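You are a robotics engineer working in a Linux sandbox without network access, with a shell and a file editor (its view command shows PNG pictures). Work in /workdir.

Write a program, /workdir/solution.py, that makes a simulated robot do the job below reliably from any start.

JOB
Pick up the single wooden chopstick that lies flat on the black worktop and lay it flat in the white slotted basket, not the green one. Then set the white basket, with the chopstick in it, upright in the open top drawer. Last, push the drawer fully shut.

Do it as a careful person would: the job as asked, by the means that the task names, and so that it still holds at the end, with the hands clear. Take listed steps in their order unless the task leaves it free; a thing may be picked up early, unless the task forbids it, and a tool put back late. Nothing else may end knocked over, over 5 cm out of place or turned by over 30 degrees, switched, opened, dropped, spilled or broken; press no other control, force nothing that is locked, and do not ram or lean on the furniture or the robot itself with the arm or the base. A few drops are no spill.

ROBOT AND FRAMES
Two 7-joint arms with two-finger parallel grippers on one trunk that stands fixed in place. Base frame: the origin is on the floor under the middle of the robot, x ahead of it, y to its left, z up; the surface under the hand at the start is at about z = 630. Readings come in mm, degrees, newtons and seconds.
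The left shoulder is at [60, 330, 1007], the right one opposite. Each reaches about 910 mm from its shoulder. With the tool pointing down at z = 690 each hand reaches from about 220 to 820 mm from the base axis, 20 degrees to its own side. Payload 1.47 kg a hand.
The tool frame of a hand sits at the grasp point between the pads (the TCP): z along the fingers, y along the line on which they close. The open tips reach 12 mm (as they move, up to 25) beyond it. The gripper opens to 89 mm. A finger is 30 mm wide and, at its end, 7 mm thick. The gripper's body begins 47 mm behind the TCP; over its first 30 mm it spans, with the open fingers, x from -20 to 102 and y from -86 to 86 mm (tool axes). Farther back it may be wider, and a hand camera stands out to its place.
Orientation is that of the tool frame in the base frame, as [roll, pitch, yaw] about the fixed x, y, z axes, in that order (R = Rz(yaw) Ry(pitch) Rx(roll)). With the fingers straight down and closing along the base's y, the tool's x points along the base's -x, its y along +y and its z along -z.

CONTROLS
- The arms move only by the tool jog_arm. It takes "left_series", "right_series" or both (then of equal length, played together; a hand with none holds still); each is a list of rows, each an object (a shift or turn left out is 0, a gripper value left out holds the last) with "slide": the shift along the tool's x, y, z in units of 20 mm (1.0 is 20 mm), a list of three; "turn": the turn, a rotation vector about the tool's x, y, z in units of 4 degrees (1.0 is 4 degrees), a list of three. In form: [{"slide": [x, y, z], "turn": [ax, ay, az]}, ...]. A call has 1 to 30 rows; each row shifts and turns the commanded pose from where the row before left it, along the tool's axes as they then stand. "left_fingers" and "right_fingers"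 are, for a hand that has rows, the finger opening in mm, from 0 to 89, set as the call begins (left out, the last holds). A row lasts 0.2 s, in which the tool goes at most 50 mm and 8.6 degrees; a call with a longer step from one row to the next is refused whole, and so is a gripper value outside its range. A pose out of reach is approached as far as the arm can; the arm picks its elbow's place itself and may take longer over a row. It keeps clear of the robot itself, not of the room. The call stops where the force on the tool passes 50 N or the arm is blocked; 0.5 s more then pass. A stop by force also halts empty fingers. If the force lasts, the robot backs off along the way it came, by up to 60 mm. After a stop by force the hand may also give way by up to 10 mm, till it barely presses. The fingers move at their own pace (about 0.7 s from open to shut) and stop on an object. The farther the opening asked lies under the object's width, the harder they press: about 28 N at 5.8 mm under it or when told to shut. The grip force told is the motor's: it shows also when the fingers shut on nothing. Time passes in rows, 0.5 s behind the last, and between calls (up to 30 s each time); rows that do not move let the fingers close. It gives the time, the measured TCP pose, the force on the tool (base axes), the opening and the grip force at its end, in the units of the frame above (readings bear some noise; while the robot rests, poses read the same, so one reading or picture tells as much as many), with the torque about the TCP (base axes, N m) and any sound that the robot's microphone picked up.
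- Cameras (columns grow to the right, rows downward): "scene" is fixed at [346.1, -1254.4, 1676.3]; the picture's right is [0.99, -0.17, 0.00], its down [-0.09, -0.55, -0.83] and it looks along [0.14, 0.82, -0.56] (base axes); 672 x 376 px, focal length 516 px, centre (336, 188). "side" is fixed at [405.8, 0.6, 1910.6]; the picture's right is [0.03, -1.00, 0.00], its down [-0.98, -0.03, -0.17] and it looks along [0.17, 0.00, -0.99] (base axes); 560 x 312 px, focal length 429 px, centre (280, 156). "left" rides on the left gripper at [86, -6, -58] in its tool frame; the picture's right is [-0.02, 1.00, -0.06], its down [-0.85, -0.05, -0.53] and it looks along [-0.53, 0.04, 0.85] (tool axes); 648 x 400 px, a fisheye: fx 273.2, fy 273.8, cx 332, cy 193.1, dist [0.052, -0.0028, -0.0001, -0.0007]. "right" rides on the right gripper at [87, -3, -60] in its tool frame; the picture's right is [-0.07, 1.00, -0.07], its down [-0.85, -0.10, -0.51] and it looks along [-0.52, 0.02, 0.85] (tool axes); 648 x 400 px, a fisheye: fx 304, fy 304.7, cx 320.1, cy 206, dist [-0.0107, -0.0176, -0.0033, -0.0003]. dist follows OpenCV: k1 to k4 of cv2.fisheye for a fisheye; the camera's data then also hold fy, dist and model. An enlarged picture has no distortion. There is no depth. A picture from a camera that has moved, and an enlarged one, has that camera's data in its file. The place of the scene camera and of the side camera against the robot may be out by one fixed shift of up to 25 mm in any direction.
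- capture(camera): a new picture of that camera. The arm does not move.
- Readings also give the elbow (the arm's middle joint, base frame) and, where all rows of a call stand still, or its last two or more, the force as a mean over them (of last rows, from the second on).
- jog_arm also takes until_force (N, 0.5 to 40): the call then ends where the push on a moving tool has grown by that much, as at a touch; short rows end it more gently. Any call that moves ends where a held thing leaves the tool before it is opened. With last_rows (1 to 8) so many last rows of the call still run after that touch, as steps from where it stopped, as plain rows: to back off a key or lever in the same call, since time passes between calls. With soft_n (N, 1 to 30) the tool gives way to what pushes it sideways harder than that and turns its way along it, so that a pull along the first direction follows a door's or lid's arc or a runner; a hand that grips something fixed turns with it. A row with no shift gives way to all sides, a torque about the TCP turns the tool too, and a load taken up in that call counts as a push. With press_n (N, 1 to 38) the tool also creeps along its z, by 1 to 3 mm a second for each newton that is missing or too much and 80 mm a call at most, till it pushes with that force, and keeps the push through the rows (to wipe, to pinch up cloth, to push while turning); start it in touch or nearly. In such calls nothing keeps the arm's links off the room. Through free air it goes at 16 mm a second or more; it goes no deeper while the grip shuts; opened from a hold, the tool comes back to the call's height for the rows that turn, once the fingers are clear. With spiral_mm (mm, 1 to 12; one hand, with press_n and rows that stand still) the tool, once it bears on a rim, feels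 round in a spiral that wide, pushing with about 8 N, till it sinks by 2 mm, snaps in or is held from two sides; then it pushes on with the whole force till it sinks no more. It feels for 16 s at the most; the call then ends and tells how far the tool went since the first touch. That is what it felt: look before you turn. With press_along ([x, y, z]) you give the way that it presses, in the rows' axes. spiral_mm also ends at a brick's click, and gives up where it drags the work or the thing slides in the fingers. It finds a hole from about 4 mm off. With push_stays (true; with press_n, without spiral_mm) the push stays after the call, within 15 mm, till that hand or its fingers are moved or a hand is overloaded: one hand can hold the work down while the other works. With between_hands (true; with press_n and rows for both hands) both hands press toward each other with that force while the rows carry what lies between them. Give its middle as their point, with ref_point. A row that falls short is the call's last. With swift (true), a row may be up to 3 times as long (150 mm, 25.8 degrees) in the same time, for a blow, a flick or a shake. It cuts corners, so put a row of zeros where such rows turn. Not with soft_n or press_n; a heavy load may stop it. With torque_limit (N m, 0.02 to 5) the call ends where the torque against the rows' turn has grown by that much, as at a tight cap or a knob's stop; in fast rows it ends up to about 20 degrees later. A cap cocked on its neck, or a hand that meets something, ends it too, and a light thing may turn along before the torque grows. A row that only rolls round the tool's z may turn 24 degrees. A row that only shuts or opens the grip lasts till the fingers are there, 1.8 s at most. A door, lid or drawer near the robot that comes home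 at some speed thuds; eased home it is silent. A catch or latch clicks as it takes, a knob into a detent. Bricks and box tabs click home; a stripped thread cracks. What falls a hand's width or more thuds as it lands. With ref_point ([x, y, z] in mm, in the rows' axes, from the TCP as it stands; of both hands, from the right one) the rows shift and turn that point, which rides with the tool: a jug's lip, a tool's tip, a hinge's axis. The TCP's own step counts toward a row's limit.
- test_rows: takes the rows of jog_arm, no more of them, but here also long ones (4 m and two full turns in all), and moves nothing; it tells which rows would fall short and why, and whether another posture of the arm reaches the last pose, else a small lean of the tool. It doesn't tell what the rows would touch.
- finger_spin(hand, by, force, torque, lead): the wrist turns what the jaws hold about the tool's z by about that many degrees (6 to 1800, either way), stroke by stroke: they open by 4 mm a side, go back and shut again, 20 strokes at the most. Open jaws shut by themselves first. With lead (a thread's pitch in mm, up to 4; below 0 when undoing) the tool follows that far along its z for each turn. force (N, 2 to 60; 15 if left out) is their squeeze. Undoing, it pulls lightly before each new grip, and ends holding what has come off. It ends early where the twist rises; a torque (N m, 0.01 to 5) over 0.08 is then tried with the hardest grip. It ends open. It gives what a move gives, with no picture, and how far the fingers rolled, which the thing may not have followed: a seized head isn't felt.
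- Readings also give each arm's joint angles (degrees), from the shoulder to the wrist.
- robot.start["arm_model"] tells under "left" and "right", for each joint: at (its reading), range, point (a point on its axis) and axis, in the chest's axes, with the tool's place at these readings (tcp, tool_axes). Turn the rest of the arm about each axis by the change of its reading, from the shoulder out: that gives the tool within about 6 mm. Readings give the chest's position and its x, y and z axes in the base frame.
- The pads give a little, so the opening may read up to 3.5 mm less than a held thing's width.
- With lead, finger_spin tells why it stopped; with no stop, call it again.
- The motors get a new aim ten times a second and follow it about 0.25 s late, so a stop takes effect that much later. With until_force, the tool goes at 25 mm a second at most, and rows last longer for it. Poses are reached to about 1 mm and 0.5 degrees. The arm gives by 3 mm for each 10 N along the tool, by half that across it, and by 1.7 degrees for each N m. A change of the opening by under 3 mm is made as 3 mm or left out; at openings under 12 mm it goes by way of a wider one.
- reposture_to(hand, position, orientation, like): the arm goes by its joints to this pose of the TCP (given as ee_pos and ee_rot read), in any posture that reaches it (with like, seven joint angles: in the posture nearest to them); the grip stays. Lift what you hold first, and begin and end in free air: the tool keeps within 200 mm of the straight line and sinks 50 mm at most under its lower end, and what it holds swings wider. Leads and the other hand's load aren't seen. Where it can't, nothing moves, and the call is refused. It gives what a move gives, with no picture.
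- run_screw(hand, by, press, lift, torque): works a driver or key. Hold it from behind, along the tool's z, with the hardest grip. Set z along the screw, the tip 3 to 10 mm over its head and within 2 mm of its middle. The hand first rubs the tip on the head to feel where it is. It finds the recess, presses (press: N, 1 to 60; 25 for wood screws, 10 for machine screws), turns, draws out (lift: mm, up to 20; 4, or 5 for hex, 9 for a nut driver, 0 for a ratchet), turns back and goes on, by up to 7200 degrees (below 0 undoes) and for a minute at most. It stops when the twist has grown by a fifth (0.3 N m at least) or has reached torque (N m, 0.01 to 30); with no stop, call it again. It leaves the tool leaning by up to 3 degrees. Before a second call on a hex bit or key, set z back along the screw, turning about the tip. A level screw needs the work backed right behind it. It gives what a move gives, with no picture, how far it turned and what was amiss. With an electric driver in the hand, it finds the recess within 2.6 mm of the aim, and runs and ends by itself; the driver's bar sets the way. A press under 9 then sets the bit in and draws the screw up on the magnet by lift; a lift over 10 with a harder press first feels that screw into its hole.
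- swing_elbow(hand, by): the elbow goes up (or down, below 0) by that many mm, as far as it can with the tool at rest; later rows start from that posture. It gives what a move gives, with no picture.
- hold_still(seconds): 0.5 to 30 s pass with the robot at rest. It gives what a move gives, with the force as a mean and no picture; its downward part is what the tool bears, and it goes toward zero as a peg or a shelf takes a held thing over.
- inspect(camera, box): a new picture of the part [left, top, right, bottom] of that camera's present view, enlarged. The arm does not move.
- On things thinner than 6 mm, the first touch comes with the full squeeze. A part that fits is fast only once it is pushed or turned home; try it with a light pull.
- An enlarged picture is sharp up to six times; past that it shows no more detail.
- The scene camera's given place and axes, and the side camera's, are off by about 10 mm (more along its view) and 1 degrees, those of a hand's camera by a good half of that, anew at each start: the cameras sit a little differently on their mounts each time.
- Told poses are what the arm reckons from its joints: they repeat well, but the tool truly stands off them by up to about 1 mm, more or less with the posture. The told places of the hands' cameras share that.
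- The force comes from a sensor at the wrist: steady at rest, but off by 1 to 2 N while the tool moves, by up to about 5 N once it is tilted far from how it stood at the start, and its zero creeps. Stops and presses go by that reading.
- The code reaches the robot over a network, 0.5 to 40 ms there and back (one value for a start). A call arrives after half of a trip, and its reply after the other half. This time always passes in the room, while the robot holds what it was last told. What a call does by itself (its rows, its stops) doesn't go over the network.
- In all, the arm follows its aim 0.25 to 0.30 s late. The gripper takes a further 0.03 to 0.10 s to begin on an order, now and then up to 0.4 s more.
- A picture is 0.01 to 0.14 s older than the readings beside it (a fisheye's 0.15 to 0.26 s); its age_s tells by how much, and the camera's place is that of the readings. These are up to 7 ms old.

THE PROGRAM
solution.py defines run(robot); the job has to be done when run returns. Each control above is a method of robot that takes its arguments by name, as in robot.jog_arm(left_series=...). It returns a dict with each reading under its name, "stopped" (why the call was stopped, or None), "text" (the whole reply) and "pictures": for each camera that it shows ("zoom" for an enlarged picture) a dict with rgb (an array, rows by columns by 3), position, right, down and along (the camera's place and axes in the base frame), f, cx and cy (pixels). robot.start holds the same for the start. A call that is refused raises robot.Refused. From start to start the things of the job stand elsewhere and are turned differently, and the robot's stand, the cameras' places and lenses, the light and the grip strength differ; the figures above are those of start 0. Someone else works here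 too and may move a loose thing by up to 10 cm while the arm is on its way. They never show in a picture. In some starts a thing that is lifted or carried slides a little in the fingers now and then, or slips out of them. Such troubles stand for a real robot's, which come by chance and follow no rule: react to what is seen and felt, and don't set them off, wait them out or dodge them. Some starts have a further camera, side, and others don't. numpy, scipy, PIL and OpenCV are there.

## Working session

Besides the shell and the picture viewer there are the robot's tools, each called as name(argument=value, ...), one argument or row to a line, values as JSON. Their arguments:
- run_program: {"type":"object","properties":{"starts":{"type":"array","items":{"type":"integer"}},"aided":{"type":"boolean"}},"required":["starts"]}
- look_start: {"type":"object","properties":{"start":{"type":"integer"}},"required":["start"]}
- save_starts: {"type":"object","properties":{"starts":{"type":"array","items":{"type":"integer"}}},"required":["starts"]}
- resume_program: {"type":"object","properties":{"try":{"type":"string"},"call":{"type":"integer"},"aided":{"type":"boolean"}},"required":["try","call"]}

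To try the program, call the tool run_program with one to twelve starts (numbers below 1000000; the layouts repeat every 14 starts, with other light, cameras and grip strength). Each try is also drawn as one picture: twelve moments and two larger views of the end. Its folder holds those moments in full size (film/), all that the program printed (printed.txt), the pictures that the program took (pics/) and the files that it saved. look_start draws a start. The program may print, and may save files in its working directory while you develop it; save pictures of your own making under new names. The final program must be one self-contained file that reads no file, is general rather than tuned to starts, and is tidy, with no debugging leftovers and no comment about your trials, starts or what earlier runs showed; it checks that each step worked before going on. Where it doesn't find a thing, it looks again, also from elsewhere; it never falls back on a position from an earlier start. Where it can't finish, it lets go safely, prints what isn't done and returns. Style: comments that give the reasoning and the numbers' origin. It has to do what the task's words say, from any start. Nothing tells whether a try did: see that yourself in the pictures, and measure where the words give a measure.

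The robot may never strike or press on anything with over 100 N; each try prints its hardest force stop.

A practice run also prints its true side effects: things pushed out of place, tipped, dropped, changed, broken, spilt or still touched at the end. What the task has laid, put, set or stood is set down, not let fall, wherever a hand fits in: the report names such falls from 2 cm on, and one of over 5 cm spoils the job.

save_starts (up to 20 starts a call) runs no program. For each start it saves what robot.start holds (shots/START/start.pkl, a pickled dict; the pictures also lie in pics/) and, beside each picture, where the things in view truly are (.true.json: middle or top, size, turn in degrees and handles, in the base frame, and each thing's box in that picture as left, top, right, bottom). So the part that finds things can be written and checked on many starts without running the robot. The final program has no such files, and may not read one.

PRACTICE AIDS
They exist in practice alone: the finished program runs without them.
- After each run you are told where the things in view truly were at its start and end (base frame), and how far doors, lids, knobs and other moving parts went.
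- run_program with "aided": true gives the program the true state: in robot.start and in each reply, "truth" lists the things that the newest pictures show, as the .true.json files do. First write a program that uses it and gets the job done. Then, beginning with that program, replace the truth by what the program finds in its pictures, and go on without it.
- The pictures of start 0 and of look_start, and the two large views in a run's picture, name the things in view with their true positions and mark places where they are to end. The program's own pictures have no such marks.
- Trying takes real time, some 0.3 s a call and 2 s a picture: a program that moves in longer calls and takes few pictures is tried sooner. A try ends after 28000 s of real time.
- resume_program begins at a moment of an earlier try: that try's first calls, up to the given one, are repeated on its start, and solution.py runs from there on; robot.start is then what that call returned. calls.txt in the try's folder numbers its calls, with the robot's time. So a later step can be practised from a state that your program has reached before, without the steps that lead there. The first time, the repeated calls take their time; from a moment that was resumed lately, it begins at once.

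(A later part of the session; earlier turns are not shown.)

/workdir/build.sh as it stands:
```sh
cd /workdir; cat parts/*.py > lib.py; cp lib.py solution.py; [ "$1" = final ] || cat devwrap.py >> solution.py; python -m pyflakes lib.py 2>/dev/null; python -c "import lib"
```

run_program(
  starts=[3010,3011,3012,3013,3014,3015,3016,3017,3018,3019,3020,3021],
)

```text
start 3010: the program ran to its end; ended at 173 s after 74 calls; force stops 0; side effects: none; picture: runs/033_start3010/film.png
truly, at the start (base frame, mm): chopstick middle [784.0, 301.0, 853.0], turned -28.0 degrees; white basket top [702.0, 18.0, 853.0], turned -99.0 degrees; slotted basket middle [706.0, 18.0, 874.0], turned -99.0 degrees; top drawer inside top [558.0, -400.0, 630.0], turned -96.0 degrees; top drawer middle [548.0, -399.0, 663.0], slid to 280.0 (shut 0.0, open 420.0)
truly, at the end (base frame, mm): chopstick middle [793.0, -346.0, 637.0], turned -95.0 degrees; slotted basket middle [788.0, -344.0, 653.0], turned -95.0 degrees; top drawer middle [826.0, -426.0, 663.0], slid to -0.0 (shut 0.0, open 420.0)
truly, parts that move: top drawer slides from 0 (shut) to 420 (open) mm: 280 at the start, -0 to 280 on the way, -0 at the end; kitchen scale tare button slides from 0 (shut) to 2 (open) mm: -0 at the start, -0 to -0 on the way, -0 at the end; crockery cupboard door turns from 0 (shut) to 92 (open) degrees: 0 at the start, 0 to 0 on the way, 0 at the end; middle drawer slides from 0 (shut) to 420 (open) mm: 0 at the start, 0 to 0 on the way, 0 at the end
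Done: the chopstick is in the white basket, and that is in the shut drawer.

start 3011: the program ran to its end; ended at 173 s after 76 calls; force stops 0; side effects: none; picture: runs/033_start3011/film.png
truly, at the start (base frame, mm): chopstick middle [803.0, 350.0, 845.0], turned 89.0 degrees; white basket top [731.0, 93.0, 845.0], turned -171.0 degrees; slotted basket middle [732.0, 89.0, 865.0], turned -171.0 degrees; top drawer inside top [586.0, -288.0, 621.0], turned -92.0 degrees; top drawer middle [575.0, -288.0, 655.0], slid to 280.0 (shut 0.0, open 420.0)
truly, at the end (base frame, mm): chopstick middle [807.0, -295.0, 629.0], turned -91.0 degrees; slotted basket middle [801.0, -295.0, 645.0], turned 88.0 degrees; top drawer middle [855.0, -297.0, 655.0], slid to -0.0 (shut 0.0, open 420.0)
truly, parts that move: top drawer slides from 0 (shut) to 420 (open) mm: 280 at the start, -0 to 280 on the way, -0 at the end; kitchen scale tare button slides from 0 (shut) to 2 (open) mm: -0 at the start, -0 to -0 on the way, -0 at the end
Done: the chopstick is in the white basket, and that is in the shut drawer.

start 3012: the program ran to its end; ended at 176 s after 74 calls; force stops 0; side effects: none; picture: runs/033_start3012/film.png
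truly, at the start (base frame, mm): chopstick middle [170.0, 944.0, 844.0], turned -67.0 degrees; white basket top [379.0, 684.0, 845.0], turned 108.0 degrees; slotted basket middle [376.0, 683.0, 865.0], turned 108.0 degrees; top drawer inside top [657.0, 256.0, 621.0], turned -40.0 degrees; top drawer middle [650.0, 248.0, 655.0], slid to 280.0 (shut 0.0, open 420.0); kitchen scale tare button middle [228.0, 966.0, 860.0], slid to -0.0 (shut 0.0, open 2.0)
truly, at the end (base frame, mm): chopstick middle [809.0, 435.0, 628.0], turned 141.0 degrees; slotted basket middle [803.0, 428.0, 645.0], turned -40.0 degrees; top drawer middle [830.0, 462.0, 655.0], slid to -0.0 (shut 0.0, open 420.0)
truly, parts that move: top drawer slides from 0 (shut) to 420 (open) mm: 280 at the start, 0 to 280 on the way, -0 at the end; kitchen scale tare button slides from 0 (shut) to 2 (open) mm: -0 at the start, -0 to -0 on the way, -0 at the end
Done: the chopstick is in the white basket, and that is in the shut drawer.

start 3013: the program ran to its end; ended at 174 s after 76 calls; force stops 0; side effects: none; picture: runs/033_start3013/film.png
truly, at the start (base frame, mm): chopstick middle [773.0, 308.0, 848.0], turned 27.0 degrees; white basket top [711.0, -12.0, 849.0], turned 65.0 degrees; slotted basket middle [708.0, -10.0, 869.0], turned 65.0 degrees; top drawer inside top [518.0, -257.0, 625.0], turned -93.0 degrees; top drawer middle [507.0, -256.0, 659.0], slid to 307.2 (shut 0.0, open 420.0)
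truly, at the end (base frame, mm): chopstick middle [783.0, -279.0, 632.0], turned -94.0 degrees; slotted basket middle [768.0, -274.0, 649.0], turned 87.0 degrees; top drawer middle [814.0, -270.0, 659.0], slid to -0.0 (shut 0.0, open 420.0)
truly, parts that move: top drawer slides from 0 (shut) to 420 (open) mm: 307.2 at the start, 0 to 307.2 on the way, -0 at the end; kitchen scale tare button slides from 0 (shut) to 2 (open) mm: -0 at the start, -0 to -0 on the way, -0 at the end; crockery cupboard door turns from 0 (shut) to 92 (open) degrees: 0 at the start, 0 to 0 on the way, 0 at the end
Done: the chopstick is in the white basket, and that is in the shut drawer.

start 3014: the program ran to its end; ended at 168 s after 76 calls; force stops 0; side effects: none; picture: runs/033_start3014/film.png
truly, at the start (base frame, mm): chopstick middle [417.0, 789.0, 843.0], turned -82.0 degrees; white basket top [678.0, 387.0, 844.0], turned -74.0 degrees; slotted basket middle [681.0, 388.0, 864.0], turned -74.0 degrees; top drawer inside top [695.0, 145.0, 620.0], turned -51.0 degrees; top drawer middle [687.0, 138.0, 654.0], slid to 294.7 (shut 0.0, open 420.0)
truly, at the end (base frame, mm): chopstick middle [898.0, 310.0, 627.0], turned -52.0 degrees; slotted basket middle [893.0, 305.0, 644.0], turned -51.0 degrees; top drawer middle [915.0, 324.0, 654.0], slid to -0.0 (shut 0.0, open 420.0)
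truly, parts that move: top drawer slides from 0 (shut) to 420 (open) mm: 294.7 at the start, 0 to 294.7 on the way, -0 at the end; kitchen scale tare button slides from 0 (shut) to 2 (open) mm: -0 at the start, -0 to -0 on the way, -0 at the end; middle drawer slides from 0 (shut) to 420 (open) mm: 0 at the start, 0 to 0 on the way, 0 at the end
Done: the chopstick is in the white basket, and that is in the shut drawer.

start 3015: the program ran to its end; ended at 180 s after 77 calls; force stops 0; side effects: none; picture: runs/033_start3015/film.png
truly, at the start (base frame, mm): chopstick middle [547.0, 713.0, 849.0], turned -27.0 degrees; white basket top [518.0, 544.0, 849.0], turned -64.0 degrees; slotted basket middle [521.0, 545.0, 869.0], turned -64.0 degrees; top drawer inside top [625.0, 219.0, 625.0], turned -45.0 degrees; top drawer middle [618.0, 211.0, 659.0], slid to 304.4 (shut 0.0, open 420.0)
truly, at the end (base frame, mm): chopstick middle [777.0, 369.0, 633.0], turned -46.0 degrees; slotted basket middle [776.0, 368.0, 649.0], turned -45.0 degrees; top drawer middle [833.0, 426.0, 659.0], slid to -0.0 (shut 0.0, open 420.0)
truly, parts that move: top drawer slides from 0 (shut) to 420 (open) mm: 304.4 at the start, 0 to 304.4 on the way, -0 at the end; kitchen scale tare button slides from 0 (shut) to 2 (open) mm: -0 at the start, -0 to -0 on the way, -0 at the end
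Done: the chopstick is in the white basket, and that is in the shut drawer.

start 3016: the program ran to its end; ended at 171 s after 78 calls; force stops 0; side effects: none; picture: runs/033_start3016/film.png
truly, at the start (base frame, mm): chopstick middle [754.0, 427.0, 851.0], turned -82.0 degrees; white basket top [792.0, 22.0, 851.0], turned 176.0 degrees; slotted basket middle [791.0, 19.0, 871.0], turned 176.0 degrees; top drawer inside top [646.0, -249.0, 627.0], turned -88.0 degrees; top drawer middle [635.0, -249.0, 661.0], slid to 280.0 (shut 0.0, open 420.0)
truly, at the end (base frame, mm): chopstick middle [803.0, -167.0, 634.0], turned 93.0 degrees; white basket top [798.0, -167.0, 631.0], turned 92.0 degrees; slotted basket middle [794.0, -168.0, 651.0], turned 92.0 degrees; top drawer middle [915.0, -239.0, 661.0], slid to -0.0 (shut 0.0, open 420.0)
truly, parts that move: top drawer slides from 0 (shut) to 420 (open) mm: 280 at the start, 0 to 280 on the way, -0 at the end; kitchen scale tare button slides from 0 (shut) to 2 (open) mm: -0 at the start, -0 to -0 on the way, -0 at the end; middle drawer slides from 0 (shut) to 420 (open) mm: 0 at the start, 0 to 0 on the way, 0 at the end
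Done: the chopstick is in the white basket, and that is in the shut drawer.

start 3017: the program ran to its end; ended at 185 s after 82 calls; force stops 0; side effects: none; picture: runs/033_start3017/film.png
truly, at the start (base frame, mm): chopstick middle [749.0, 530.0, 860.0], turned 157.0 degrees; white basket top [791.0, 227.0, 860.0], turned -157.0 degrees; slotted basket middle [793.0, 224.0, 881.0], turned -157.0 degrees; top drawer inside top [660.0, -271.0, 637.0], turned -91.0 degrees; top drawer middle [650.0, -271.0, 670.0], slid to 254.6 (shut 0.0, open 420.0)
truly, at the end (base frame, mm): chopstick middle [790.0, -266.0, 644.0], turned 92.0 degrees; slotted basket middle [788.0, -270.0, 660.0], turned 90.0 degrees; top drawer middle [904.0, -274.0, 670.0], slid to -0.0 (shut 0.0, open 420.0)
truly, parts that move: top drawer slides from 0 (shut) to 420 (open) mm: 254.6 at the start, 0 to 254.6 on the way, -0 at the end; kitchen scale tare button slides from 0 (shut) to 2 (open) mm: -0 at the start, -0 to -0 on the way, -0 at the end
Done: the chopstick is in the white basket, and that is in the shut drawer.

start 3018: the program ran to its end; ended at 160 s after 72 calls; force stops 0; side effects: none; picture: runs/033_start3018/film.png
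truly, at the start (base frame, mm): chopstick middle [708.0, 196.0, 851.0], turned 164.0 degrees; white basket top [652.0, -79.0, 852.0], turned -85.0 degrees; slotted basket middle [656.0, -78.0, 872.0], turned -85.0 degrees; top drawer inside top [535.0, -276.0, 628.0], turned -95.0 degrees; top drawer middle [525.0, -275.0, 662.0], slid to 280.0 (shut 0.0, open 420.0)
truly, at the end (base frame, mm): chopstick middle [763.0, -259.0, 635.0], turned 86.0 degrees; slotted basket middle [765.0, -260.0, 652.0], turned -94.0 degrees; top drawer middle [804.0, -297.0, 662.0], slid to -0.0 (shut 0.0, open 420.0)
truly, parts that move: top drawer slides from 0 (shut) to 420 (open) mm: 280 at the start, 0 to 280 on the way, -0 at the end; kitchen scale tare button slides from 0 (shut) to 2 (open) mm: -0 at the start, -0 to -0 on the way, -0 at the end
Done: the chopstick is in the white basket, and that is in the shut drawer.

start 3019: the program ran to its end; ended at 171 s after 75 calls; force stops 0; side effects: none; picture: runs/033_start3019/film.png
truly, at the start (base frame, mm): chopstick middle [360.0, 797.0, 846.0], turned -121.0 degrees; white basket top [531.0, 570.0, 847.0], turned -25.0 degrees; slotted basket middle [532.0, 573.0, 867.0], turned -25.0 degrees; top drawer inside top [653.0, 147.0, 623.0], turned -52.0 degrees; top drawer middle [644.0, 140.0, 657.0], slid to 304.0 (shut 0.0, open 420.0)
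truly, at the end (base frame, mm): chopstick middle [828.0, 278.0, 630.0], turned 129.0 degrees; slotted basket middle [821.0, 273.0, 647.0], turned -52.0 degrees; top drawer middle [884.0, 327.0, 657.0], slid to -0.0 (shut 0.0, open 420.0)
truly, parts that move: top drawer slides from 0 (shut) to 420 (open) mm: 304 at the start, 0 to 304 on the way, -0 at the end; kitchen scale tare button slides from 0 (shut) to 2 (open) mm: -0 at the start, -0 to -0 on the way, -0 at the end
Done: the chopstick is in the white basket, and that is in the shut drawer.

start 3020: the program ran to its end; ended at 166 s after 73 calls; force stops 0; side effects: none; picture: runs/033_start3020/film.png
truly, at the start (base frame, mm): chopstick middle [857.0, 317.0, 850.0], turned 178.0 degrees; white basket top [757.0, -104.0, 851.0], turned -32.0 degrees; slotted basket middle [759.0, -101.0, 871.0], turned -32.0 degrees; top drawer inside top [612.0, -300.0, 627.0], turned -89.0 degrees; top drawer middle [601.0, -300.0, 661.0], slid to 269.3 (shut 0.0, open 420.0)
truly, at the end (base frame, mm): chopstick middle [774.0, -296.0, 634.0], turned 92.0 degrees; slotted basket middle [767.0, -298.0, 651.0], turned -88.0 degrees; top drawer middle [870.0, -295.0, 661.0], slid to -0.0 (shut 0.0, open 420.0)
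truly, parts that move: top drawer slides from 0 (shut) to 420 (open) mm: 269.3 at the start, 0 to 269.3 on the way, -0 at the end; kitchen scale tare button slides from 0 (shut) to 2 (open) mm: -0 at the start, -0 to -0 on the way, -0 at the end; crockery cupboard door turns from 0 (shut) to 92 (open) degrees: 0 at the start, 0 to 0 on the way, 0 at the end
Done: the chopstick is in the white basket, and that is in the shut drawer.

start 3021: the program ran to its end; ended at 166 s after 74 calls; force stops 0; side effects: none; picture: runs/033_start3021/film.png
truly, at the start (base frame, mm): chopstick middle [763.0, 504.0, 845.0], turned -16.0 degrees; white basket top [749.0, -95.0, 845.0], turned -52.0 degrees; slotted basket middle [752.0, -92.0, 865.0], turned -52.0 degrees; top drawer inside top [594.0, -323.0, 621.0], turned -91.0 degrees; top drawer middle [583.0, -323.0, 655.0], slid to 280.0 (shut 0.0, open 420.0)
truly, at the end (base frame, mm): chopstick middle [819.0, -332.0, 629.0], turned -92.0 degrees; slotted basket middle [819.0, -331.0, 645.0], turned -91.0 degrees; top drawer middle [863.0, -328.0, 655.0], slid to -0.0 (shut 0.0, open 420.0)
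truly, parts that move: top drawer slides from 0 (shut) to 420 (open) mm: 280 at the start, -0 to 280 on the way, -0 at the end; kitchen scale tare button slides from 0 (shut) to 2 (open) mm: -0 at the start, -0 to -0 on the way, -0 at the end
Done: the chopstick is in the white basket, and that is in the shut drawer.
```

View /workdir/runs/033_start3013/film.png

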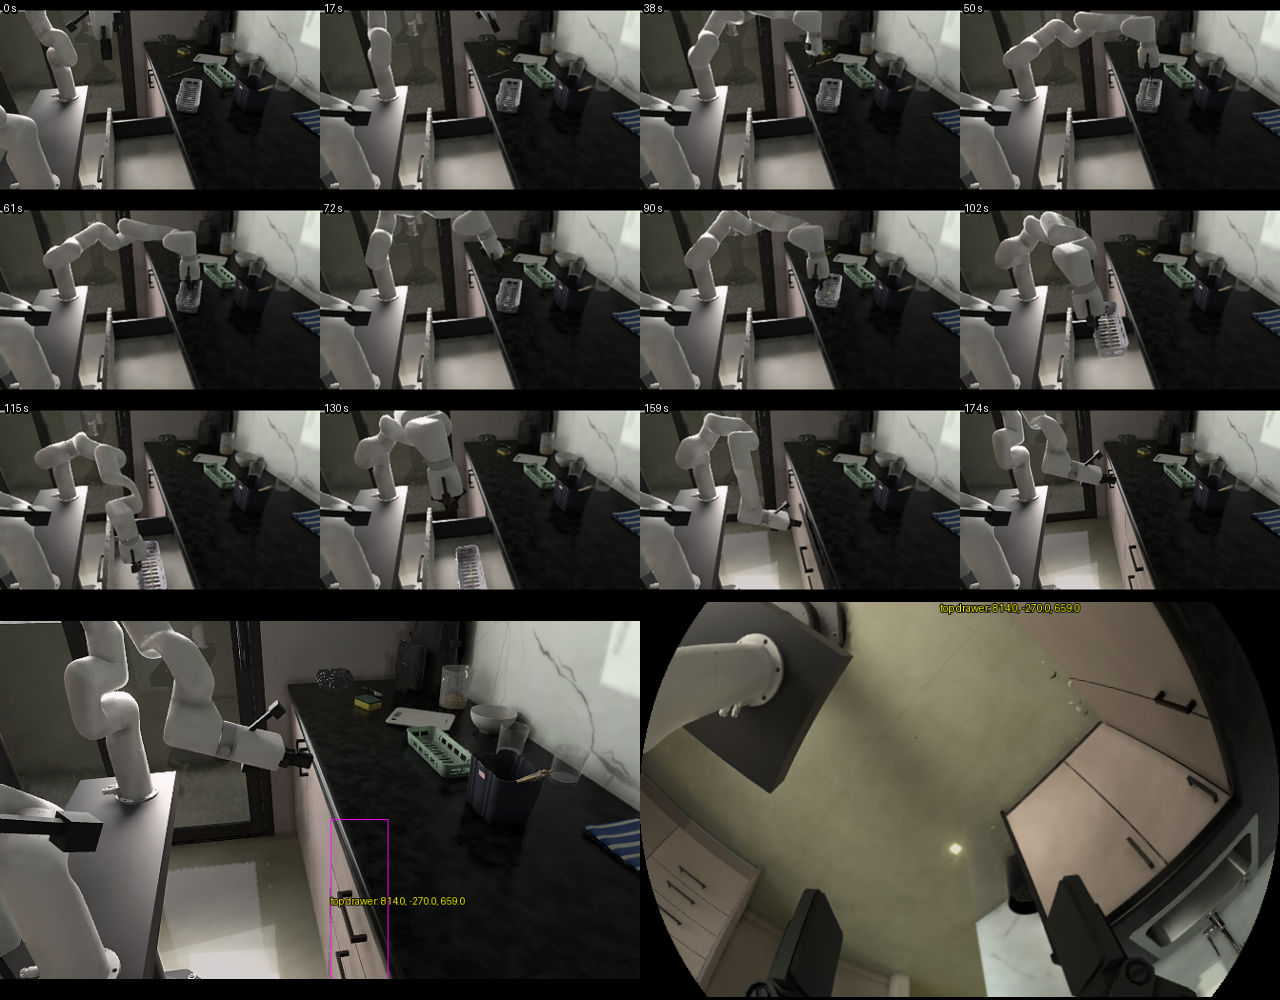

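run_program(
  starts=[3022,3023,48211,517003,90417,733332,265908,881245,152077,604519,379990,942466],
)

```text
start 3022: the program ran to its end; ended at 89 s after 40 calls; force stops 0; side effects: none; picture: runs/034_start3022/film.png
truly, at the start (base frame, mm): chopstick middle [850.0, 308.0, 855.0], turned 81.0 degrees; white basket top [768.0, 29.0, 855.0], turned 66.0 degrees; slotted basket middle [765.0, 31.0, 875.0], turned 66.0 degrees; top drawer inside top [603.0, -305.0, 631.0], turned -90.0 degrees; top drawer middle [593.0, -305.0, 665.0], slid to 261.6 (shut 0.0, open 420.0)
truly, at the end (base frame, mm): chopstick middle [835.0, 311.0, 855.0], turned 60.0 degrees; white basket top [768.0, 29.0, 855.0], turned 66.0 degrees; slotted basket middle [765.0, 31.0, 875.0], turned 66.0 degrees; top drawer inside top [603.0, -305.0, 631.0], turned -90.0 degrees; top drawer middle [593.0, -305.0, 665.0], slid to 261.6 (shut 0.0, open 420.0); kitchen scale tare button middle [933.0, 347.0, 870.0], slid to -0.0 (shut 0.0, open 2.0); slotted basket middle [987.0, 139.0, 875.0], turned -87.0 degrees
truly, parts that move: top drawer slides from 0 (shut) to 420 (open) mm: 261.6 at the start, 261.6 to 261.6 on the way, 261.6 at the end; kitchen scale tare button slides from 0 (shut) to 2 (open) mm: -0 at the start, -0 to -0 on the way, -0 at the end
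Trouble: the basket was moved out of the planned reach.
Trouble: the chopstick is out of reach, wherever the basket is set.
Not done: the chopstick does not lie in the white basket; the basket is not in the drawer; the drawer is not shut.

start 3023: the program ran to its end; ended at 176 s after 75 calls; force stops 0; side effects: none; picture: runs/034_start3023/film.png
truly, at the start (base frame, mm): chopstick middle [732.0, 389.0, 844.0], turned -57.0 degrees; white basket top [691.0, 204.0, 845.0], turned 171.0 degrees; slotted basket middle [690.0, 200.0, 865.0], turned 171.0 degrees; top drawer inside top [549.0, -307.0, 621.0], turned -88.0 degrees; top drawer middle [539.0, -307.0, 655.0], slid to 297.9 (shut 0.0, open 420.0)
truly, at the end (base frame, mm): chopstick middle [791.0, -227.0, 628.0], turned 93.0 degrees; slotted basket middle [782.0, -226.0, 645.0], turned 92.0 degrees; top drawer middle [836.0, -298.0, 655.0], slid to -0.0 (shut 0.0, open 420.0)
truly, parts that move: top drawer slides from 0 (shut) to 420 (open) mm: 297.9 at the start, 0 to 297.9 on the way, -0 at the end; kitchen scale tare button slides from 0 (shut) to 2 (open) mm: -0 at the start, -0 to -0 on the way, -0 at the end
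Done: the chopstick is in the white basket, and that is in the shut drawer.

start 48211: the program ran to its end; ended at 173 s after 77 calls; force stops 0; side effects: none; picture: runs/034_start48211/film.png
truly, at the start (base frame, mm): chopstick middle [360.0, 797.0, 846.0], turned -121.0 degrees; white basket top [531.0, 570.0, 847.0], turned -25.0 degrees; slotted basket middle [532.0, 573.0, 867.0], turned -25.0 degrees; top drawer inside top [653.0, 147.0, 623.0], turned -52.0 degrees; top drawer middle [644.0, 140.0, 657.0], slid to 304.0 (shut 0.0, open 420.0)
truly, at the end (base frame, mm): chopstick middle [817.0, 271.0, 630.0], turned 127.0 degrees; slotted basket middle [814.0, 269.0, 647.0], turned -53.0 degrees; top drawer middle [884.0, 327.0, 657.0], slid to -0.0 (shut 0.0, open 420.0)
truly, parts that move: top drawer slides from 0 (shut) to 420 (open) mm: 304 at the start, -0 to 304 on the way, -0 at the end; kitchen scale tare button slides from 0 (shut) to 2 (open) mm: -0 at the start, -0 to -0 on the way, -0 at the end; middle drawer slides from 0 (shut) to 420 (open) mm: 0 at the start, 0 to 0 on the way, 0 at the end
Done: the chopstick is in the white basket, and that is in the shut drawer.

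start 517003: the program ran to its end; ended at 177 s after 81 calls; force stops 0; side effects: none; picture: runs/034_start517003/film.png
truly, at the start (base frame, mm): chopstick middle [763.0, 505.0, 845.0], turned -16.0 degrees; white basket top [749.0, -94.0, 845.0], turned -52.0 degrees; slotted basket middle [752.0, -92.0, 865.0], turned -52.0 degrees; top drawer inside top [594.0, -323.0, 621.0], turned -91.0 degrees; top drawer middle [583.0, -323.0, 655.0], slid to 280.0 (shut 0.0, open 420.0)
truly, at the end (base frame, mm): chopstick middle [819.0, -328.0, 629.0], turned -91.0 degrees; slotted basket middle [815.0, -327.0, 645.0], turned -91.0 degrees; top drawer middle [863.0, -328.0, 655.0], slid to -0.0 (shut 0.0, open 420.0)
truly, parts that move: top drawer slides from 0 (shut) to 420 (open) mm: 280 at the start, -0 to 280 on the way, -0 at the end; kitchen scale tare button slides from 0 (shut) to 2 (open) mm: -0 at the start, -0 to -0 on the way, -0 at the end
Done: the chopstick is in the white basket, and that is in the shut drawer.

start 90417: the program ran to its end; ended at 167 s after 75 calls; force stops 0; side effects: none; picture: runs/034_start90417/film.png
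truly, at the start (base frame, mm): chopstick middle [547.0, 713.0, 849.0], turned -27.0 degrees; white basket top [518.0, 544.0, 849.0], turned -64.0 degrees; slotted basket middle [521.0, 545.0, 869.0], turned -64.0 degrees; top drawer inside top [625.0, 219.0, 625.0], turned -45.0 degrees; top drawer middle [618.0, 211.0, 659.0], slid to 304.4 (shut 0.0, open 420.0)
truly, at the end (base frame, mm): chopstick middle [783.0, 379.0, 633.0], turned -47.0 degrees; slotted basket middle [775.0, 371.0, 649.0], turned -45.0 degrees; top drawer middle [833.0, 426.0, 659.0], slid to -0.0 (shut 0.0, open 420.0)
truly, parts that move: top drawer slides from 0 (shut) to 420 (open) mm: 304.4 at the start, 0 to 304.4 on the way, -0 at the end; kitchen scale tare button slides from 0 (shut) to 2 (open) mm: -0 at the start, -0 to -0 on the way, -0 at the end
Done: the chopstick is in the white basket, and that is in the shut drawer.

start 733332: the program ran to its end; ended at 354 s after 169 calls; force stops 0; side effects: chopstick was let fall 3 cm into its place; picture: runs/034_start733332/film.png
truly, at the start (base frame, mm): chopstick middle [850.0, 308.0, 855.0], turned 81.0 degrees; white basket top [768.0, 29.0, 855.0], turned 66.0 degrees; slotted basket middle [765.0, 31.0, 875.0], turned 66.0 degrees; top drawer inside top [603.0, -305.0, 631.0], turned -90.0 degrees; top drawer middle [593.0, -305.0, 665.0], slid to 261.6 (shut 0.0, open 420.0)
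truly, at the end (base frame, mm): chopstick middle [752.0, -305.0, 638.0], turned 88.0 degrees; slotted basket middle [740.0, -308.0, 655.0], turned 90.0 degrees; top drawer middle [854.0, -307.0, 665.0], slid to -0.0 (shut 0.0, open 420.0); balcony door middle [104.0, 1035.0, 1023.0], slid to 0.0 (shut 0.0, open 550.0)
truly, parts that move: top drawer slides from 0 (shut) to 420 (open) mm: 261.6 at the start, 0 to 261.6 on the way, -0 at the end; kitchen scale tare button slides from 0 (shut) to 2 (open) mm: -0 at the start, -0 to -0 on the way, -0 at the end; balcony door slides from 0 (shut) to 550 (open) mm: 0 at the start, 0 to 0 on the way, 0 at the end; crockery cupboard door turns from 0 (shut) to 92 (open) degrees: 0 at the start, 0 to 0 on the way, 0 at the end
Trouble: the left arm was stopped: stopped in row 4 (left hand): the held thing left the tool; the commanded pose is now the measured one.
Trouble: the left arm was stopped: stopped in row 4 (left hand): the held thing left the tool; the commanded pose is now the measured one.
Trouble: the left arm was stopped: stopped in row 3 (left hand): the held thing left the tool; the commanded pose is now the measured one.
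Trouble: the left arm was stopped: stopped in row 15 (left hand): the held thing left the tool; the commanded pose is now the measured one.
Done: the chopstick is in the white basket, and that is in the shut drawer.

start 265908: the program ran to its end; ended at 171 s after 78 calls; force stops 0; side effects: none; picture: runs/034_start265908/film.png
truly, at the start (base frame, mm): chopstick middle [754.0, 427.0, 851.0], turned -82.0 degrees; white basket top [792.0, 22.0, 851.0], turned 176.0 degrees; slotted basket middle [791.0, 19.0, 871.0], turned 176.0 degrees; top drawer inside top [646.0, -249.0, 627.0], turned -88.0 degrees; top drawer middle [635.0, -249.0, 661.0], slid to 280.0 (shut 0.0, open 420.0)
truly, at the end (base frame, mm): chopstick middle [806.0, -166.0, 634.0], turned -86.0 degrees; slotted basket middle [794.0, -165.0, 651.0], turned 92.0 degrees; top drawer middle [915.0, -239.0, 661.0], slid to -0.0 (shut 0.0, open 420.0)
truly, parts that move: top drawer slides from 0 (shut) to 420 (open) mm: 280 at the start, 0 to 280 on the way, -0 at the end; kitchen scale tare button slides from 0 (shut) to 2 (open) mm: -0 at the start, -0 to -0 on the way, -0 at the end; middle drawer slides from 0 (shut) to 420 (open) mm: 0 at the start, 0 to 0 on the way, 0 at the end
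Done: the chopstick is in the white basket, and that is in the shut drawer.

start 881245: the program ran to its end; ended at 207 s after 97 calls; force stops 0; side effects: none; picture: runs/034_start881245/film.png
truly, at the start (base frame, mm): chopstick middle [803.0, 350.0, 845.0], turned 89.0 degrees; white basket top [731.0, 93.0, 845.0], turned -171.0 degrees; slotted basket middle [732.0, 89.0, 865.0], turned -171.0 degrees; top drawer inside top [586.0, -288.0, 621.0], turned -92.0 degrees; top drawer middle [575.0, -288.0, 655.0], slid to 280.0 (shut 0.0, open 420.0)
truly, at the end (base frame, mm): chopstick middle [765.0, -217.0, 629.0], turned -90.0 degrees; slotted basket middle [745.0, -215.0, 645.0], turned 89.0 degrees; top drawer middle [855.0, -297.0, 655.0], slid to -0.0 (shut 0.0, open 420.0)
truly, parts that move: top drawer slides from 0 (shut) to 420 (open) mm: 280 at the start, 0 to 280 on the way, -0 at the end; kitchen scale tare button slides from 0 (shut) to 2 (open) mm: -0 at the start, -0 to -0 on the way, -0 at the end; middle drawer slides from 0 (shut) to 420 (open) mm: 0 at the start, 0 to 0 on the way, 0 at the end
Trouble: the left arm was stopped: stopped in row 13 (left hand): the held thing left the tool; the commanded pose is now the measured one.
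Done: the chopstick is in the white basket, and that is in the shut drawer.

start 152077: the program ran to its end; ended at 169 s after 75 calls; force stops 0; side effects: none; picture: runs/034_start152077/film.png
truly, at the start (base frame, mm): chopstick middle [360.0, 797.0, 846.0], turned -121.0 degrees; white basket top [531.0, 570.0, 847.0], turned -25.0 degrees; slotted basket middle [532.0, 573.0, 867.0], turned -25.0 degrees; top drawer inside top [653.0, 147.0, 623.0], turned -52.0 degrees; top drawer middle [644.0, 140.0, 657.0], slid to 304.0 (shut 0.0, open 420.0)
truly, at the end (base frame, mm): chopstick middle [815.0, 277.0, 630.0], turned 127.0 degrees; slotted basket middle [812.0, 274.0, 647.0], turned -52.0 degrees; top drawer middle [884.0, 327.0, 657.0], slid to -0.0 (shut 0.0, open 420.0)
truly, parts that move: top drawer slides from 0 (shut) to 420 (open) mm: 304 at the start, 0 to 304 on the way, -0 at the end; kitchen scale tare button slides from 0 (shut) to 2 (open) mm: -0 at the start, -0 to -0 on the way, -0 at the end
Done: the chopstick is in the white basket, and that is in the shut drawer.

start 604519: the program ran to its end; ended at 183 s after 77 calls; force stops 0; side effects: none; picture: runs/034_start604519/film.png
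truly, at the start (base frame, mm): chopstick middle [732.0, 389.0, 844.0], turned -57.0 degrees; white basket top [691.0, 204.0, 845.0], turned 171.0 degrees; slotted basket middle [690.0, 200.0, 865.0], turned 171.0 degrees; top drawer inside top [549.0, -307.0, 621.0], turned -88.0 degrees; top drawer middle [539.0, -307.0, 655.0], slid to 297.9 (shut 0.0, open 420.0)
truly, at the end (base frame, mm): chopstick middle [790.0, -223.0, 628.0], turned 93.0 degrees; slotted basket middle [785.0, -220.0, 645.0], turned 92.0 degrees; top drawer middle [836.0, -298.0, 655.0], slid to -0.0 (shut 0.0, open 420.0)
truly, parts that move: top drawer slides from 0 (shut) to 420 (open) mm: 297.9 at the start, 0 to 297.9 on the way, -0 at the end; kitchen scale tare button slides from 0 (shut) to 2 (open) mm: -0 at the start, -0 to -0 on the way, -0 at the end
Done: the chopstick is in the white basket, and that is in the shut drawer.

start 379990: the program ran to its end; ended at 176 s after 76 calls; force stops 0; side effects: none; picture: runs/034_start379990/film.png
truly, at the start (base frame, mm): chopstick middle [170.0, 944.0, 844.0], turned -67.0 degrees; white basket top [379.0, 684.0, 845.0], turned 108.0 degrees; slotted basket middle [376.0, 683.0, 865.0], turned 108.0 degrees; top drawer inside top [657.0, 256.0, 621.0], turned -40.0 degrees; top drawer middle [650.0, 248.0, 655.0], slid to 280.0 (shut 0.0, open 420.0); kitchen scale tare button middle [228.0, 966.0, 860.0], slid to -0.0 (shut 0.0, open 2.0)
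truly, at the end (base frame, mm): chopstick middle [802.0, 426.0, 628.0], turned 141.0 degrees; slotted basket middle [800.0, 425.0, 645.0], turned -40.0 degrees; top drawer middle [830.0, 462.0, 655.0], slid to -0.0 (shut 0.0, open 420.0)
truly, parts that move: top drawer slides from 0 (shut) to 420 (open) mm: 280 at the start, -0 to 280 on the way, -0 at the end; kitchen scale tare button slides from 0 (shut) to 2 (open) mm: -0 at the start, -0 to -0 on the way, -0 at the end
Done: the chopstick is in the white basket, and that is in the shut drawer.

start 942466: the program ran to its end; ended at 167 s after 74 calls; force stops 0; side effects: none; picture: runs/034_start942466/film.png
truly, at the start (base frame, mm): chopstick middle [784.0, 301.0, 853.0], turned -28.0 degrees; white basket top [702.0, 18.0, 853.0], turned -99.0 degrees; slotted basket middle [706.0, 18.0, 874.0], turned -99.0 degrees; top drawer inside top [558.0, -400.0, 630.0], turned -96.0 degrees; top drawer middle [548.0, -399.0, 663.0], slid to 280.0 (shut 0.0, open 420.0)
truly, at the end (base frame, mm): chopstick middle [794.0, -346.0, 637.0], turned -98.0 degrees; slotted basket middle [789.0, -342.0, 653.0], turned -96.0 degrees; top drawer middle [826.0, -426.0, 663.0], slid to -0.0 (shut 0.0, open 420.0)
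truly, parts that move: top drawer slides from 0 (shut) to 420 (open) mm: 280 at the start, -0 to 280 on the way, -0 at the end; kitchen scale tare button slides from 0 (shut) to 2 (open) mm: -0 at the start, -0 to -0 on the way, -0 at the end; crockery cupboard door turns from 0 (shut) to 92 (open) degrees: 0 at the start, 0 to 0 on the way, 0 at the end; middle drawer slides from 0 (shut) to 420 (open) mm: 0 at the start, 0 to 0 on the way, 0 at the end
Done: the chopstick is in the white basket, and that is in the shut drawer.
```

View /workdir/runs/034_start3022/film.png

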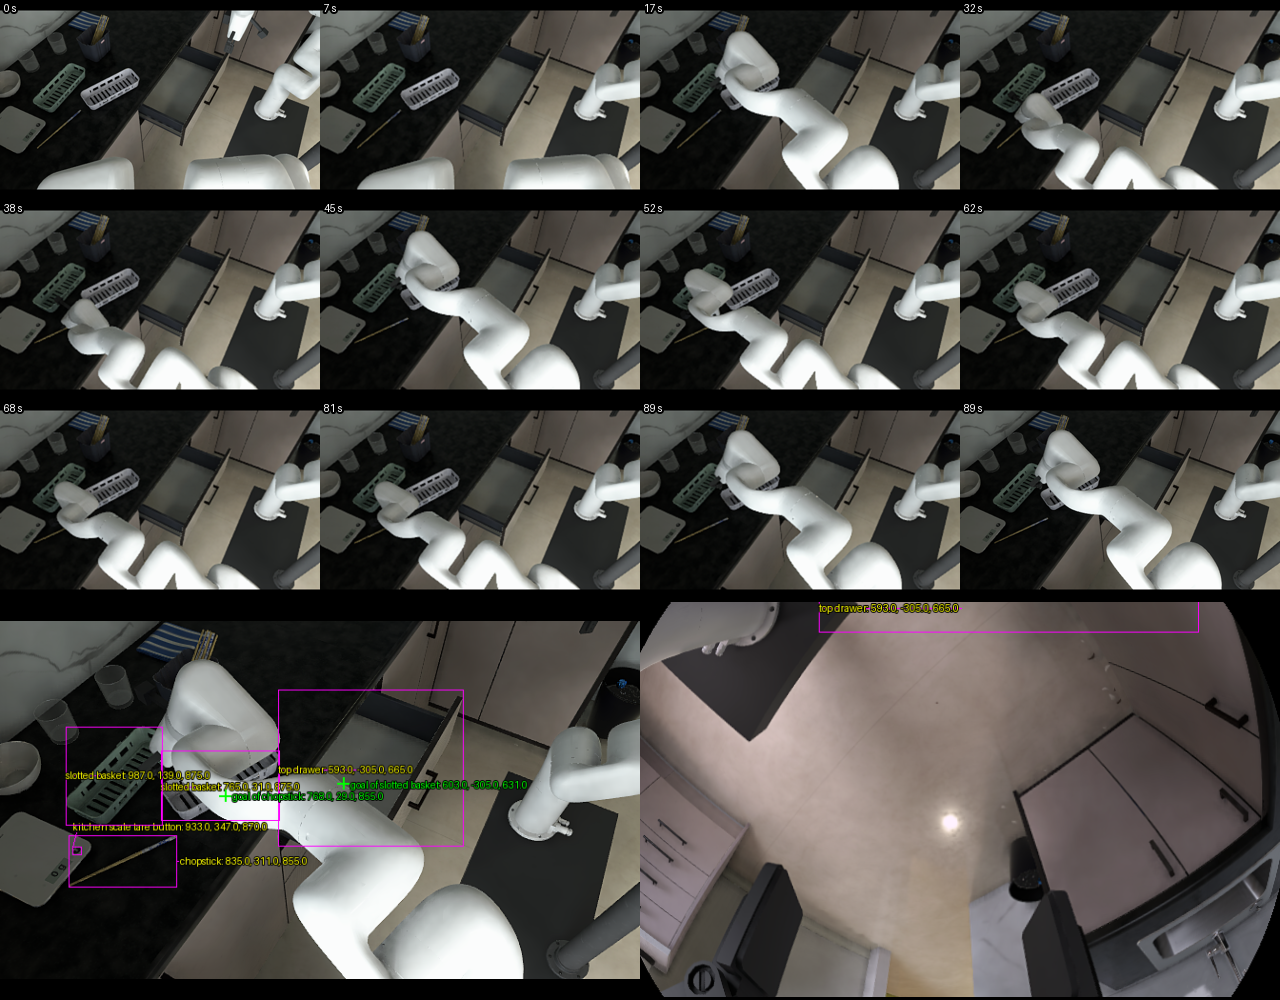

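```bash
cd /workdir && cp -r parts keep/parts_034 && cut -c1-230 runs/034_start3022/calls.txt; ls runs/034_start3022/pics; cat devwrap.py; cat lg.sh; cat pp.py; ls
```

```text
1 7.4 s jog_arm
2 12.1 s jog_arm
3 16.8 s jog_arm
4 17.6 s jog_arm
5 17.6 s capture
6 23.1 s jog_arm
7 25.1 s jog_arm
8 26.2 s jog_arm
9 31.9 s jog_arm
10 38.0 s jog_arm
11 39.3 s jog_arm
12 42.1 s jog_arm
13 44.6 s jog_arm
14 45.3 s jog_arm
15 45.3 s capture
16 51.8 s jog_arm
17 52.6 s jog_arm
18 52.6 s capture
19 54.0 s jog_arm
20 55.4 s jog_arm
21 56.7 s jog_arm
22 62.1 s jog_arm
23 63.0 s jog_arm
24 64.3 s jog_arm
25 66.0 s jog_arm
26 66.7 s jog_arm
27 68.2 s jog_arm
28 71.0 s jog_arm
29 71.7 s jog_arm
30 71.7 s capture
31 72.7 s jog_arm
32 75.2 s jog_arm
33 76.3 s jog_arm
34 79.6 s jog_arm
35 80.5 s jog_arm
36 81.8 s jog_arm
37 84.8 s jog_arm
38 88.7 s jog_arm
39 89.4 s jog_arm
40 89.5 s capture
000_left.json
000_left.png
000_right.json
000_right.png
000_scene.json
000_scene.png
000_side.json
000_side.png
007_left.json
007_left.png
021_left.json
021_left.png
025_left.json
025_left.png
039_left.json
039_left.png
052_left.json
052_left.png

# ======== DEV ONLY
import pickle as _pk, time as _tm, functools as _ft
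np.set_printoptions(precision=1,suppress=True,linewidth=220)
_LOG=open('log.txt','w'); _PICS=[]; _T={}
def _fmt(x):
    if isinstance(x,(float,np.floating)): return '%.2f'%x if abs(x)<3 else '%.1f'%x
    if isinstance(x,np.ndarray): return str(x) if x.size<10 else 'arr'
    if isinstance(x,(tuple,list)): return type(x).__name__.replace('tuple','').replace('list','')+'('+','.join(map(_fmt,x))+')'
    if isinstance(x,View): return 'view'
    if callable(x) or isinstance(x,(Arm,Job)): return '.'
    return str(x)
def _log(*a): print(*map(_fmt,a),file=_LOG,flush=True)
class _Robot:
    def __init__(s,r): s._r=r; s.start=r.start; s.Refused=r.Refused; s.n=0; s.last=r.start
    def __getattr__(s,name):
        def call(**k):
            r=getattr(s._r,name)(**k); s.n+=1
            if name=='jog_arm':
                s.last=r; h='left' if 'left_series' in k else 'right'
                ex={a:v for a,v in r.items() if not any(a.startswith(p) for p in('left_','right_','chest','pictures','text','truth','time')) and v is not None and 'allow a turn' not in a and not a.startswith('stopped in')}
                if 'stopped' in ex: ex['stopped']=ex['stopped'][11:75]
                if len(k[h+'_series'])>1 or ex: _log('   #%d'%s.n,'t',r['time'],h[0],len(k[h+'_series']),{a:v for a,v in k.items() if 'series' not in a} or '',np.array(r[h+'_ee_pos']),'F',np.array(r[h+'_force']),'o',r[h+'_opening'],'q',np.array(r[h+'_joint angles']).round().astype(int),ex or '')
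            elif r.get('pictures'):
                _PICS.append(dict(n=s.n,pic=list(r['pictures'].values())[0],cam=k['camera'],r={a:v for a,v in s.last.items() if a!='pictures'},truth=r.get('truth'),cal={a.name:a.camera_shift for a in _T['job'].arms},kitchen=tuple(_T['job'].kitchen or ())))
                tr={t['name']+(str(i) if t.get('tilt',0)>25 and t['name']=='chopstick' else ''):t for i,t in enumerate(r.get('truth') or [])}
                _log('   #%d'%s.n,'PIC',len(_PICS)-1,*[(n,np.array(tr[n].get('top',tr[n].get('centre'))),tr[n].get('yaw'),tr[n].get('foot_top_z','')) for n in('chopstick','white basket') if n in tr],'tilt',[t.get('tilt') for t in r.get('truth') or [] if t['name']=='slotted basket'])
            return r
        return call
def _trace(f,name,extra=None):
    @_ft.wraps(f)
    def g(*a,**k):
        try: r=f(*a,**k)
        except Failed as e: _log(name,'FAILED',e); raise
        _log(name,'->','' if isinstance(r,Hold) else r,*(extra(a,r) if extra and (r is not None or name[:4]!='find') else ()))
        return r
    return g
for _n in('find_kitchen','find_stick','held_offset','camera_shift'): globals()[_n]=_trace(globals()[_n],_n)
find_white_basket=_trace(find_white_basket,'find_white_basket',lambda a,r:('q',basket_quality(a[0],r)))
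for _n in 'measure_drawer best_arm touch_down hover_over_stick hover_over_basket pinch_stick stick_is_in basket_is_stowed shut_drawer shift_basket nudge_stick see_held_basket see_basket go_on'.split():
    _x={'measure_drawer':lambda a,r:(a[0].kitchen,),'pinch_stick':lambda a,r:(a[0].kitchen.z,a[0].arm.read('opening')),'see_basket':lambda a,r:(a[0].basket,'q',basket_quality(a[1],a[0].basket)),
        'see_held_basket':lambda a,r:('exp',a[1].basket_at(a[0].arm.pose),'got',r.basket_at(a[0].arm.pose),'q',basket_quality(_T['view'],r.basket_at(a[0].arm.pose)))}.get(_n)
    setattr(Job,_n,_trace(getattr(Job,_n),_n,_x))
_look=Arm.look
def _l(s,*a,**k): _T['view']=_look(s,*a,**k); return _T['view']
Arm.look=_l
_init=Job.__init__
def _i(s,r): _T['job']=s; _init(s,r)
Job.__init__=_i
_run=run
def run(robot):
    try: _run(_Robot(robot))
    finally: _pk.dump(_PICS,open('pics.pkl','wb'))
# lg.sh run : condensed log (no plain moves)
grep -v "^   #[0-9]* t .*\] $" runs/$1/log.txt | sed -e "s/(left hand): the force on the tool changed by as much as.*/touch/" -e "s/{'until_force': \([0-9.]*\)/{uf \1/" -e "s/ q \[[^]]*\]//" -e "s/white basket/wb/" -e "s/Basket(/B(/g" -e "s/,0.00,0.00,/,,/" | cut -c1-${2:-170}
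# pp.py run idx... : montage of logged pictures
import sys,pickle,glob,cv2,numpy as np
run=sorted(glob.glob('runs/%s*'%sys.argv[1]))[0]; P=pickle.load(open(run+'/pics.pkl','rb'))
ims=[]
for i in map(int,sys.argv[2:]):
    im=np.ascontiguousarray(P[i]['pic']['rgb'][...,::-1]); cv2.putText(im,str(i),(5,20),0,0.7,(0,255,255),2); ims.append(im)
while len(ims)%2 and len(ims)>1: ims.append(ims[0]*0)
cv2.imwrite('viz/a.png',np.vstack([np.hstack(ims[i:i+2]) for i in range(0,len(ims),2)]))
a_after.txt
a_before.txt
build.sh
cal004.pkl
chk.py
dev.py
devwrap.py
e30.py
e31.py
e32.py
e33.py
e34.py
e35.py
e36.py
ed.py
ev.py
exp1.py
exp2.py
exp3.py
exp4.py
exp5.py
exp6.py
inj.py
inj2.py
keep
lg.sh
lib.py
mm.py
mont.py
parts
pics
pp.py
pv.py
rl.py
runs
shots
solution.py
src
start0
summ.py
t1.py
t10.py
t11.py
t12.py
t13.pkl
t13.py
t13b.py
t14.py
t15.py
t16.py
t17.py
t18.py
t19.py
t2.py
t20.py
t21.py
t22.py
t23.py
t3.py
t4.py
t5.py
t6.py
t7.py
t8.py
t9.py
t_basket.py
t_cal.py
t_f.py
t_kit.py
tv.py
viz
```

```bash
cd /workdir && sh build.sh && tail -3 solution.py
```

```text
def run(robot):
    try: _run(_Robot(robot))
    finally: _pk.dump(_PICS,open('pics.pkl','wb'))
```

run_program(
  starts=[3022,733332],
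  aided=true,
)

```text
start 3022: the program ran to its end; ended at 90 s after 40 calls; force stops 0; side effects: none; picture: runs/035_start3022/film.png
truly, at the start (base frame, mm): chopstick middle [850.0, 308.0, 855.0], turned 81.0 degrees; white basket top [768.0, 29.0, 855.0], turned 66.0 degrees; slotted basket middle [765.0, 31.0, 875.0], turned 66.0 degrees; top drawer inside top [603.0, -305.0, 631.0], turned -90.0 degrees; top drawer middle [593.0, -305.0, 665.0], slid to 261.6 (shut 0.0, open 420.0)
truly, at the end (base frame, mm): chopstick middle [826.0, 312.0, 855.0], turned 73.0 degrees; white basket top [768.0, 29.0, 855.0], turned 66.0 degrees; slotted basket middle [765.0, 31.0, 875.0], turned 66.0 degrees; top drawer inside top [603.0, -305.0, 631.0], turned -90.0 degrees; top drawer middle [593.0, -305.0, 665.0], slid to 261.6 (shut 0.0, open 420.0); kitchen scale tare button middle [933.0, 347.0, 870.0], slid to -0.0 (shut 0.0, open 2.0); slotted basket middle [987.0, 139.0, 875.0], turned -87.0 degrees
truly, parts that move: top drawer slides from 0 (shut) to 420 (open) mm: 261.6 at the start, 261.6 to 261.6 on the way, 261.6 at the end; kitchen scale tare button slides from 0 (shut) to 2 (open) mm: -0 at the start, -0 to -0 on the way, -0 at the end
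Trouble: the basket was moved out of the planned reach.
Trouble: the chopstick is out of reach, wherever the basket is set.
Not done: the chopstick does not lie in the white basket; the basket is not in the drawer; the drawer is not shut.

start 733332: the program ran to its end; ended at 261 s after 122 calls; force stops 0; side effects: chopstick was dropped, not set down; chopstick was let fall 5 cm into its place; picture: runs/035_start733332/film.png
truly, at the start (base frame, mm): chopstick middle [850.0, 308.0, 855.0], turned 81.0 degrees; white basket top [768.0, 29.0, 855.0], turned 66.0 degrees; slotted basket middle [765.0, 31.0, 875.0], turned 66.0 degrees; top drawer inside top [603.0, -305.0, 631.0], turned -90.0 degrees; top drawer middle [593.0, -305.0, 665.0], slid to 261.6 (shut 0.0, open 420.0)
truly, at the end (base frame, mm): chopstick middle [828.0, -223.0, 638.0], turned 92.0 degrees; slotted basket middle [795.0, -230.0, 655.0], turned 90.0 degrees; top drawer middle [854.0, -307.0, 665.0], slid to -0.0 (shut 0.0, open 420.0)
truly, parts that move: top drawer slides from 0 (shut) to 420 (open) mm: 261.6 at the start, 0 to 261.6 on the way, -0 at the end; kitchen scale tare button slides from 0 (shut) to 2 (open) mm: -0 at the start, -0 to -0 on the way, -0 at the end
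Trouble: the left arm was stopped: stopped in row 4 (left hand): the held thing left the tool; the commanded pose is now the measured one.
Trouble: the left arm was stopped: stopped in row 7 (left hand): the held thing left the tool; the commanded pose is now the measured one.
Trouble: the left arm was stopped: stopped in row 7 (left hand): the held thing left the tool; the commanded pose is now the measured one.
Done: the chopstick is in the white basket, and that is in the shut drawer.
```

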